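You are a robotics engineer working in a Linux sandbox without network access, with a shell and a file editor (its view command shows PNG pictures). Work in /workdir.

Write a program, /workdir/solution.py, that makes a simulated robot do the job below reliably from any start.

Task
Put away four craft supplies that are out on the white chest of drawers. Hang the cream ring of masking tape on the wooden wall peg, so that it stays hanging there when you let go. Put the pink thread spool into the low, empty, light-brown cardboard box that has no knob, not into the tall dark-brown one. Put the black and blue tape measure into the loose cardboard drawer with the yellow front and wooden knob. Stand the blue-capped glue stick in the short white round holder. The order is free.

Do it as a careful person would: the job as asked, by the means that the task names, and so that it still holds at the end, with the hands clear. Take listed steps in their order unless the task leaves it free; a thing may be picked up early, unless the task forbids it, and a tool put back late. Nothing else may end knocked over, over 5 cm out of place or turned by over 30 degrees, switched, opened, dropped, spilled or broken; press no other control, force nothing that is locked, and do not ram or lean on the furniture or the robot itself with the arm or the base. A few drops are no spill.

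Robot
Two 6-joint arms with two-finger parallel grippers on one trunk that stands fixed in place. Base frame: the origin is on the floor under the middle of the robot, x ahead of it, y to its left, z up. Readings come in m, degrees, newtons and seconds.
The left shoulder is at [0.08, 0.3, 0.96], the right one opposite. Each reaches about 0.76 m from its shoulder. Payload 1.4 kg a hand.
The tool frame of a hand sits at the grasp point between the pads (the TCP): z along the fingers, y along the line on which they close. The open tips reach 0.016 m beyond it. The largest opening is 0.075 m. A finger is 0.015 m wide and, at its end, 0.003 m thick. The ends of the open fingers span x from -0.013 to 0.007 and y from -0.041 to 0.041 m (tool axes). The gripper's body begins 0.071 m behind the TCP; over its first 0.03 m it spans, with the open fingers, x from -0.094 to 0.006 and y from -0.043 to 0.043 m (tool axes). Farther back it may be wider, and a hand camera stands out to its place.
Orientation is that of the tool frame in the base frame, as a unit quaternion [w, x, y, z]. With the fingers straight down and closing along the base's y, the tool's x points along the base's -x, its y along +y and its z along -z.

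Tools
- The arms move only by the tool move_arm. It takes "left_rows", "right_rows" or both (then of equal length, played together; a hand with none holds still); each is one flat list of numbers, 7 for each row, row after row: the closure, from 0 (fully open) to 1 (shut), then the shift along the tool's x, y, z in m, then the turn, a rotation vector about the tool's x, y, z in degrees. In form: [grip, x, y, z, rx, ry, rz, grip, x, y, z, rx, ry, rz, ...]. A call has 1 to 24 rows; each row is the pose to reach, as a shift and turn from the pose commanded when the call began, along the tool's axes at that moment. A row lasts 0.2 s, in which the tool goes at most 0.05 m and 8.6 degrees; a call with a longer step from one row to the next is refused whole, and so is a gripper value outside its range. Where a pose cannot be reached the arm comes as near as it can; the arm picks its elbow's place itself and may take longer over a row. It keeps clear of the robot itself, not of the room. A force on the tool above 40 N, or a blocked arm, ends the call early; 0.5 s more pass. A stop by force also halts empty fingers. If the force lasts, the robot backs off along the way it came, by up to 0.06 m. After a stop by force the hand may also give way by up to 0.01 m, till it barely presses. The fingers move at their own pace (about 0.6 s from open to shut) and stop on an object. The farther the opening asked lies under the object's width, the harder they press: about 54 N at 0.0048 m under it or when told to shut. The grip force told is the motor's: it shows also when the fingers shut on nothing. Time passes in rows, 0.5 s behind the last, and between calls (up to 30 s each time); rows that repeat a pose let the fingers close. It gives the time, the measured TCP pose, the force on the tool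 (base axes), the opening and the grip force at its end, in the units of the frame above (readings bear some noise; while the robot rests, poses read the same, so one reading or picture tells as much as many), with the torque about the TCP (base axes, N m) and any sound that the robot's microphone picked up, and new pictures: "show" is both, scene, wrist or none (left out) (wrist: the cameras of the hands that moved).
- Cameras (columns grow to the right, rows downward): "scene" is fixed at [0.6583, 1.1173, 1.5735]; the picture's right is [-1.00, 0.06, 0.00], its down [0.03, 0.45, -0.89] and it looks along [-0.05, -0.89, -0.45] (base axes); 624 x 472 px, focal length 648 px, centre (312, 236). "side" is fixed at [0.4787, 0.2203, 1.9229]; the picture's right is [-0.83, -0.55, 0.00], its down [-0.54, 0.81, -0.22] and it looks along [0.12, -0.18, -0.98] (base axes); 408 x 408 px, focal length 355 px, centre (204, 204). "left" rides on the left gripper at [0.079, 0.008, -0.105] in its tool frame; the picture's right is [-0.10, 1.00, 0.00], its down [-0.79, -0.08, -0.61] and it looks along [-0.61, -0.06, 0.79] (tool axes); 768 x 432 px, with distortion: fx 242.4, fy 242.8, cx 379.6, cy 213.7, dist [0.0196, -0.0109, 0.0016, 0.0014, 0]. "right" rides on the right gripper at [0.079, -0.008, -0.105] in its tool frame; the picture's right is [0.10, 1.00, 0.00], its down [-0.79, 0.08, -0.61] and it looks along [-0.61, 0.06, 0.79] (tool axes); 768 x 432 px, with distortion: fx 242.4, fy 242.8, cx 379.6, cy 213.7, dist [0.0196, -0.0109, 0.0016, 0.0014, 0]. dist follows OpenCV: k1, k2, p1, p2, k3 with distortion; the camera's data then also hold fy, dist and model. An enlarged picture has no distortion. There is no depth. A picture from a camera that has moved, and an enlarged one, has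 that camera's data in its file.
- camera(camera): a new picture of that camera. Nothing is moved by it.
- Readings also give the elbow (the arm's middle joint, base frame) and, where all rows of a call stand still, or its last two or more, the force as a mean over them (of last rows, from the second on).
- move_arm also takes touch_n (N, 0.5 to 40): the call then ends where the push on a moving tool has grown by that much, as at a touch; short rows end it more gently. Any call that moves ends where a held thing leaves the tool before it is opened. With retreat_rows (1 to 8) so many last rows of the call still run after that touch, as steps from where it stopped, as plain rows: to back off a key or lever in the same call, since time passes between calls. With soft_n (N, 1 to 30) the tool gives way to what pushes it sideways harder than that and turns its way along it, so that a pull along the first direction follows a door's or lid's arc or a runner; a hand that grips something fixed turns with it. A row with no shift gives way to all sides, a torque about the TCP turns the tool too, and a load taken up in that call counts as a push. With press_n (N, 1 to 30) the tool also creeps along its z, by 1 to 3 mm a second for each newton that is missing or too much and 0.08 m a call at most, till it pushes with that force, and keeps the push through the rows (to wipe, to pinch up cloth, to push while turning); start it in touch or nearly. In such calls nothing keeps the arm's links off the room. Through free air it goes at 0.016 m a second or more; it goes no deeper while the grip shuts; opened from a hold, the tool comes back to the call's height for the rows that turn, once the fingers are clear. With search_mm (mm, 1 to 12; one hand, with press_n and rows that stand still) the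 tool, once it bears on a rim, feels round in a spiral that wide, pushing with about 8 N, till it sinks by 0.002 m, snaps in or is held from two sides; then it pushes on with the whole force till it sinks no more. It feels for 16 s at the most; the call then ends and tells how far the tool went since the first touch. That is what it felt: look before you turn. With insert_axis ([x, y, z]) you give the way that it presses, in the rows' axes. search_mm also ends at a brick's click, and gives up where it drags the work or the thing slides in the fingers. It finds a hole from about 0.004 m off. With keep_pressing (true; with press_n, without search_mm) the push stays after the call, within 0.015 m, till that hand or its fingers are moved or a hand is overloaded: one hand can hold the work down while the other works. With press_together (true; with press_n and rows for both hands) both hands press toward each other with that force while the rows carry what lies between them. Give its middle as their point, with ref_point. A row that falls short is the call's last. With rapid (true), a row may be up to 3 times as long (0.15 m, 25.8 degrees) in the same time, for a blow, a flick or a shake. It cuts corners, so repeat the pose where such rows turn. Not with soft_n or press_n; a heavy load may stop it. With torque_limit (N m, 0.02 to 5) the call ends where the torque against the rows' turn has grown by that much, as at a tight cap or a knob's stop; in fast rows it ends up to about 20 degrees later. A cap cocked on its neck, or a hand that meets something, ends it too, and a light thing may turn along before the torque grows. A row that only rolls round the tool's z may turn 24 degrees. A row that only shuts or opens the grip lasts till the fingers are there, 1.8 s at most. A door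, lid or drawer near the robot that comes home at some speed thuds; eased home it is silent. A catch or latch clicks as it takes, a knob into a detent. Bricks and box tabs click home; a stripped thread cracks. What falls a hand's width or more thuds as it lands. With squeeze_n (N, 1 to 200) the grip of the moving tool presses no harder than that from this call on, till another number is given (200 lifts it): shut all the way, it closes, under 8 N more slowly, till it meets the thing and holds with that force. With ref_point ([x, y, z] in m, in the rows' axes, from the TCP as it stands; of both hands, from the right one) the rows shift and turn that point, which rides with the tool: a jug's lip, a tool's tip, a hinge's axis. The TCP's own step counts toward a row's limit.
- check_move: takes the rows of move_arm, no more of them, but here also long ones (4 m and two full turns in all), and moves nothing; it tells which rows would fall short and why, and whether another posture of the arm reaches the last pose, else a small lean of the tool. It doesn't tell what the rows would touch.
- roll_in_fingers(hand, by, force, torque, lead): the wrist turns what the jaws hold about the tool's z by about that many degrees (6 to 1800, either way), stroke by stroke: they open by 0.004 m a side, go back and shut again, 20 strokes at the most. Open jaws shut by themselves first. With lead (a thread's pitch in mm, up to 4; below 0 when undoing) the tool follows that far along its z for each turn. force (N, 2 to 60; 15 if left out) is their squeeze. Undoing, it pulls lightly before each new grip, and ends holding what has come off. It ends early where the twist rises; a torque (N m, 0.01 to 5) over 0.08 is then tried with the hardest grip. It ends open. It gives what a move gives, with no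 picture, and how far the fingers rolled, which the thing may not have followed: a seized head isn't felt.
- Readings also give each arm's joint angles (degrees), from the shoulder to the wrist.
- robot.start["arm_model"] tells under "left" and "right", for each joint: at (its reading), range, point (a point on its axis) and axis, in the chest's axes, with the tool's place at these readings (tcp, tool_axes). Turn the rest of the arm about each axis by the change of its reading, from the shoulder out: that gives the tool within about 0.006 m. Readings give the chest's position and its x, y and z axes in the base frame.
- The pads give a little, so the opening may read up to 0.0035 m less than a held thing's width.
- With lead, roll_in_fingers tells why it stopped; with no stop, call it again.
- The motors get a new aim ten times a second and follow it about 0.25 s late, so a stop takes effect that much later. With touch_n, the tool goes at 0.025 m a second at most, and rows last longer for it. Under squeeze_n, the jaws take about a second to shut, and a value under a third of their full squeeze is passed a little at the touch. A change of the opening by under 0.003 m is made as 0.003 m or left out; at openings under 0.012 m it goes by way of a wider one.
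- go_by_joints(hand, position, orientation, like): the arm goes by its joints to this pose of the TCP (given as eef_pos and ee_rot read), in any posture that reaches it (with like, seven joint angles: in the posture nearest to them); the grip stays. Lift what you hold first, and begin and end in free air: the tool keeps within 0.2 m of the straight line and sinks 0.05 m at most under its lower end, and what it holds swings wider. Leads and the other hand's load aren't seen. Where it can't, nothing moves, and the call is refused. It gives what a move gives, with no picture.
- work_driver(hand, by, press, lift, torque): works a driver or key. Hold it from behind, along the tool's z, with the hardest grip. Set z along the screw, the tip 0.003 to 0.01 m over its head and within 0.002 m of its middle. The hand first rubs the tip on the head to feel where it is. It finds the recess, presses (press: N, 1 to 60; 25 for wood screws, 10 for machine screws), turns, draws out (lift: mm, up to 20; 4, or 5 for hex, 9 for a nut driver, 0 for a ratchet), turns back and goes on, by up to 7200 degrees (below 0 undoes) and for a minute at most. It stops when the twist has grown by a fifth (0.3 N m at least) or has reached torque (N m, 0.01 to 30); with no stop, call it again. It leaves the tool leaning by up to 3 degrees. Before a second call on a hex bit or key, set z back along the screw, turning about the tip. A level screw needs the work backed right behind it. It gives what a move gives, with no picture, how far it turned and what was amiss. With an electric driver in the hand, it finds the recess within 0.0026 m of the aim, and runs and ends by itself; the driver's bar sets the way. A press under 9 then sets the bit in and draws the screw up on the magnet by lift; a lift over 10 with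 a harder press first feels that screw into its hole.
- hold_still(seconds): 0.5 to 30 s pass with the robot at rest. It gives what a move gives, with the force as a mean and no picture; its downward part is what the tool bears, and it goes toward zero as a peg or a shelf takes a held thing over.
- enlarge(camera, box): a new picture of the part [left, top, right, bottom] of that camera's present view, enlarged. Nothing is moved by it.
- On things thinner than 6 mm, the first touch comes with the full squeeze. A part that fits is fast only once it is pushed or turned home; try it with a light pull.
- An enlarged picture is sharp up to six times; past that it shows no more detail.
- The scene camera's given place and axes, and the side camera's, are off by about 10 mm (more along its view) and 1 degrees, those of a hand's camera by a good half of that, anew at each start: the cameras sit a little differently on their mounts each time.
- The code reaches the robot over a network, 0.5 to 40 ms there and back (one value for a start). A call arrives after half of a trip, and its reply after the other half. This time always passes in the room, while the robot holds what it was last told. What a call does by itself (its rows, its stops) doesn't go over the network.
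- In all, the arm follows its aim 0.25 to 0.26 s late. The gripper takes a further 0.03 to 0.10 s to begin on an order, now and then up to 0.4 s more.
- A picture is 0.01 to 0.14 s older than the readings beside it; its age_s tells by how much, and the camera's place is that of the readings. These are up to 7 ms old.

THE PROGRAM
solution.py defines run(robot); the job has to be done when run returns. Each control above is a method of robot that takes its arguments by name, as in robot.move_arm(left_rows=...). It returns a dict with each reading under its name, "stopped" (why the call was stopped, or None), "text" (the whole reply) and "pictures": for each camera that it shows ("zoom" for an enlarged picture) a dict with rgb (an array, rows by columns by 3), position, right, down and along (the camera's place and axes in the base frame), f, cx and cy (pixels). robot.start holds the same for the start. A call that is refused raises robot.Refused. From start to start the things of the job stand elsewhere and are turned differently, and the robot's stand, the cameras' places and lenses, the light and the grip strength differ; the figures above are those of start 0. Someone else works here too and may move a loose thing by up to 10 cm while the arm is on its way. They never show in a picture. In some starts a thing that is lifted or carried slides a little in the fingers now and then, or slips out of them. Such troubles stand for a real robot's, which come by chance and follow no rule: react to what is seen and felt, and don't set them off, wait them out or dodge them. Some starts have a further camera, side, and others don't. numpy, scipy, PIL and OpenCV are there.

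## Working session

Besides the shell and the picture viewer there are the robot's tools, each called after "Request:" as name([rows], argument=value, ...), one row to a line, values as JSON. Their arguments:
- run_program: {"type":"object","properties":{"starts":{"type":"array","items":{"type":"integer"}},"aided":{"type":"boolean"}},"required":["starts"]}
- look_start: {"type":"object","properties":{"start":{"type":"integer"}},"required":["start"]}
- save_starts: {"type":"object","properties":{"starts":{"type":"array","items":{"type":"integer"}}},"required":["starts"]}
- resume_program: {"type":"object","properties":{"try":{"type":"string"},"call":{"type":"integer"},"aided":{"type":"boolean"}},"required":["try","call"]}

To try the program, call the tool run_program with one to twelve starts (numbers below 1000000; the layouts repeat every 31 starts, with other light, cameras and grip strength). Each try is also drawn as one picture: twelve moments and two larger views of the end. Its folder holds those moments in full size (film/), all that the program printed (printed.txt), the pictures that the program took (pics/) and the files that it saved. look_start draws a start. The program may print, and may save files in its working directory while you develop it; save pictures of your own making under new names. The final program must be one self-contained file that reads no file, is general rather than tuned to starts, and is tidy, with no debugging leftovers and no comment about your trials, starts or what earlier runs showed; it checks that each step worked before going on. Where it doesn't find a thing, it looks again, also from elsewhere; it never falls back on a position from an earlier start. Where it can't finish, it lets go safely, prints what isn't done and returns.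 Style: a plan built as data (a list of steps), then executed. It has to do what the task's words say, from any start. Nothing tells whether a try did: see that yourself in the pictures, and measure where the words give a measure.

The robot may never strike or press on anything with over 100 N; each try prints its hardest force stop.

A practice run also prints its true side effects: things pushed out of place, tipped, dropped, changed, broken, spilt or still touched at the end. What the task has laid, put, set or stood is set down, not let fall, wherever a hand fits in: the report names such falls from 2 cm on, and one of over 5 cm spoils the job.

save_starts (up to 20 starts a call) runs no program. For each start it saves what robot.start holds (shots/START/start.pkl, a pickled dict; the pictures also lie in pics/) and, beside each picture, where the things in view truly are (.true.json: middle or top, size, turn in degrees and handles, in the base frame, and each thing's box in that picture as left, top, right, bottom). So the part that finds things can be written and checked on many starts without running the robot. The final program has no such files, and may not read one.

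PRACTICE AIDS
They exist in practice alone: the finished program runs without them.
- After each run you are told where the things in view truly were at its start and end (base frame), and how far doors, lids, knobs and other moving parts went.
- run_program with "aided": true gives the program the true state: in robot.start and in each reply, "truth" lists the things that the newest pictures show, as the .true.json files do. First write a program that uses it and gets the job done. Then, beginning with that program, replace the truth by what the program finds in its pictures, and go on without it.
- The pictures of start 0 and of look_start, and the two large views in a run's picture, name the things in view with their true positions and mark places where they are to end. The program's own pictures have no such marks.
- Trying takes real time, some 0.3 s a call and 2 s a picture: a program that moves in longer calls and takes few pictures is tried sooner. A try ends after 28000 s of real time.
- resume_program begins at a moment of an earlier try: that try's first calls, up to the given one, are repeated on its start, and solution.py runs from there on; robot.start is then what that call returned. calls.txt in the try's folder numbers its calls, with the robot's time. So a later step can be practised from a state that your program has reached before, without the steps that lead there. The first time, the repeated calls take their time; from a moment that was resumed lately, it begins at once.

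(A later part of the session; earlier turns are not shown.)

View /workdir/view/end017.png

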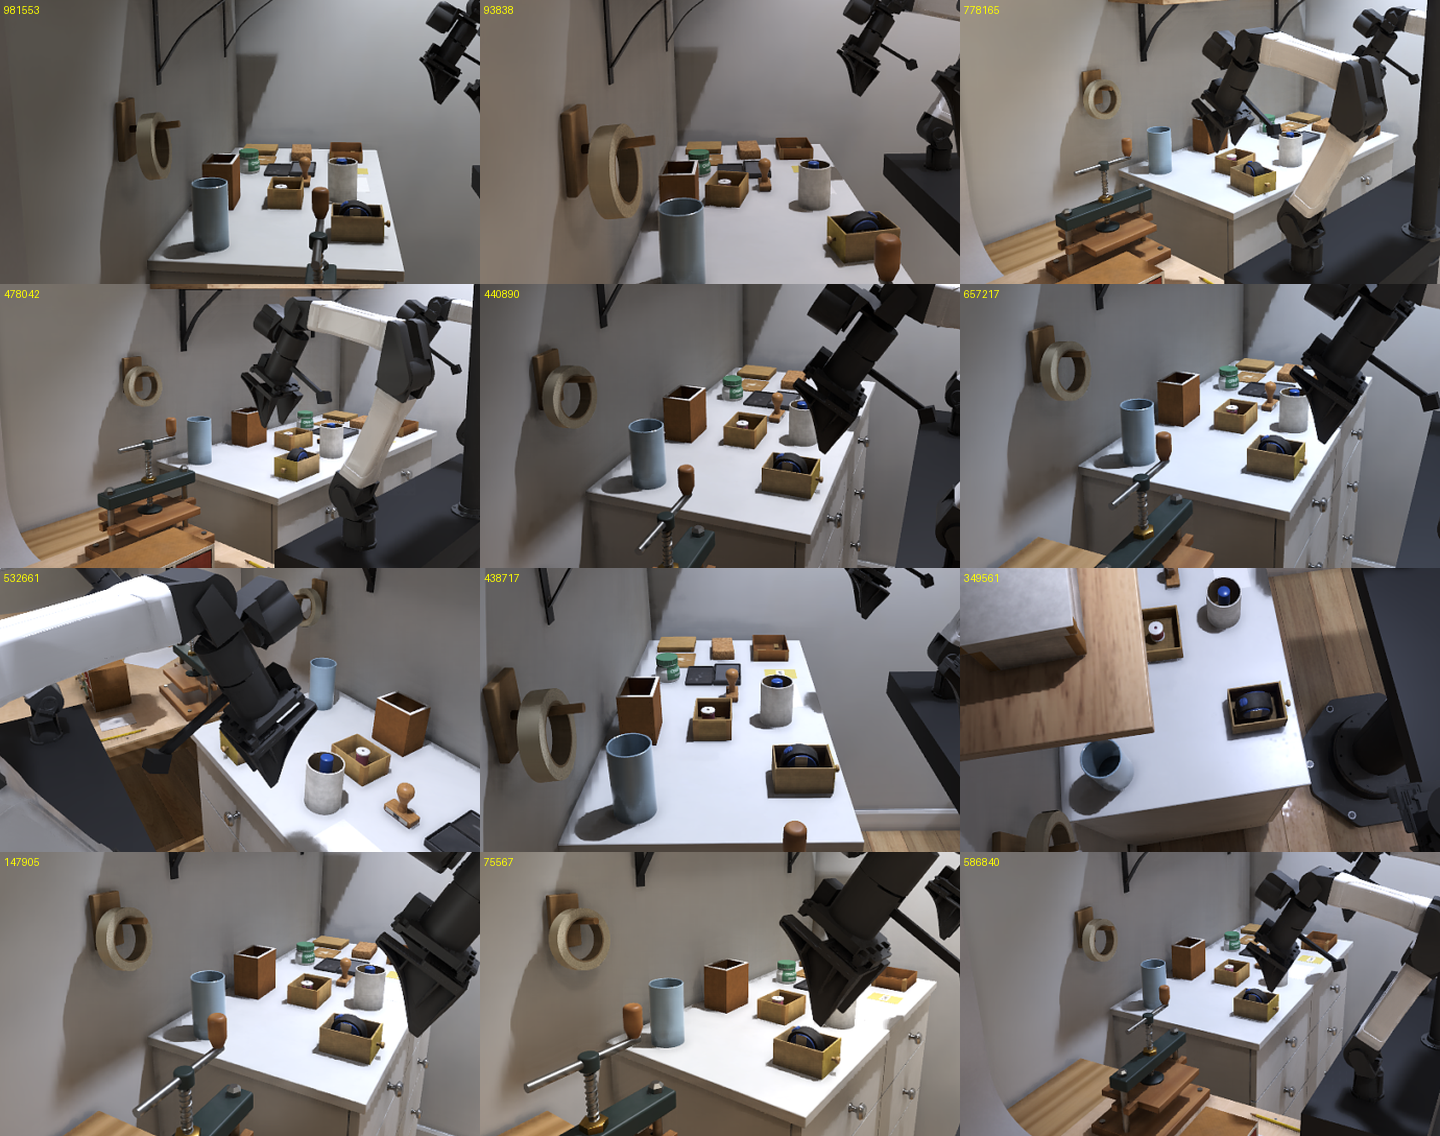

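View /workdir/runs/017_start778165/film.png

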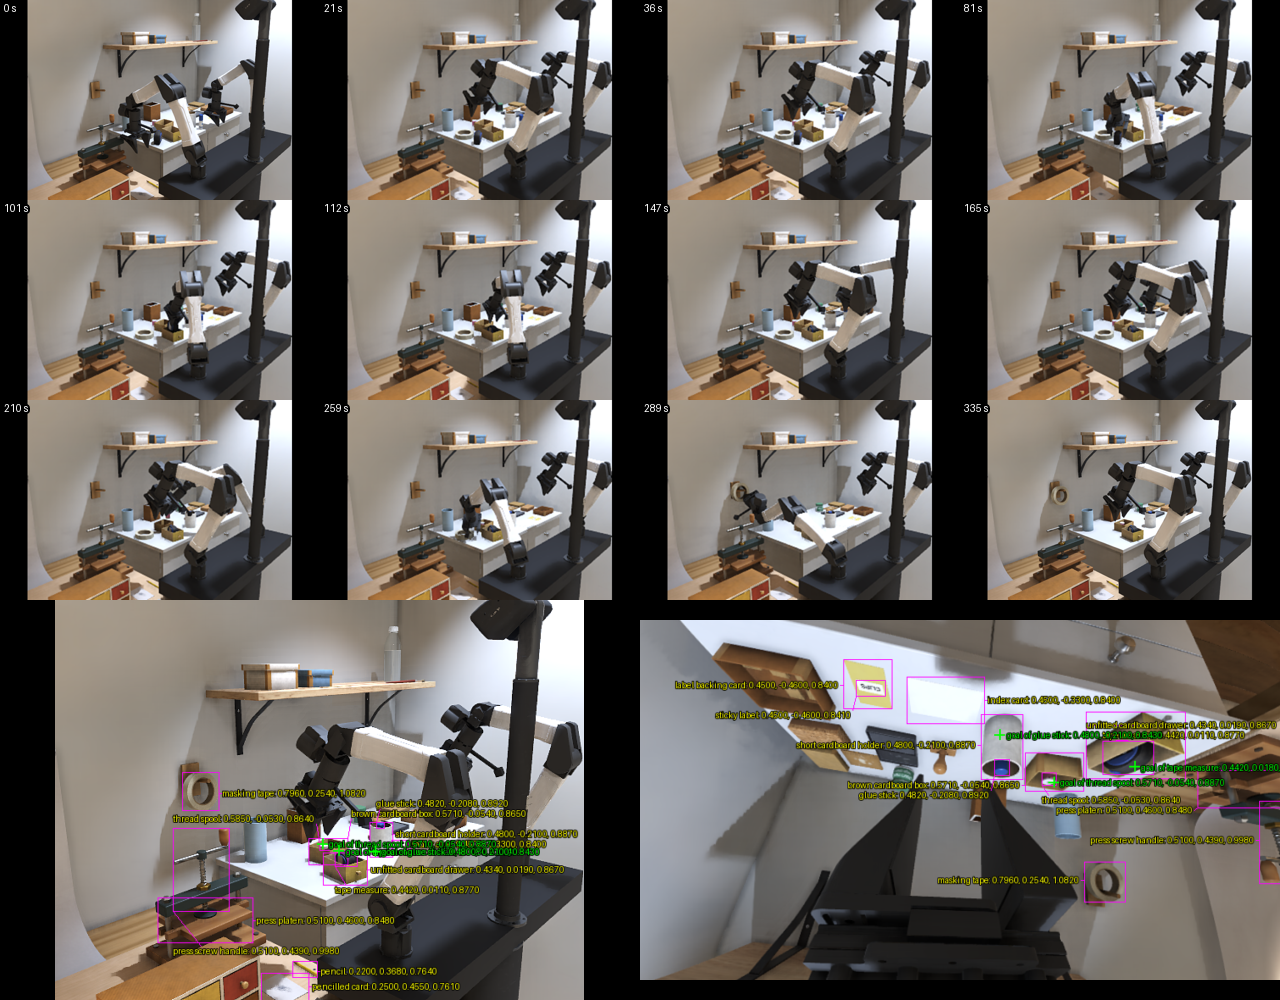

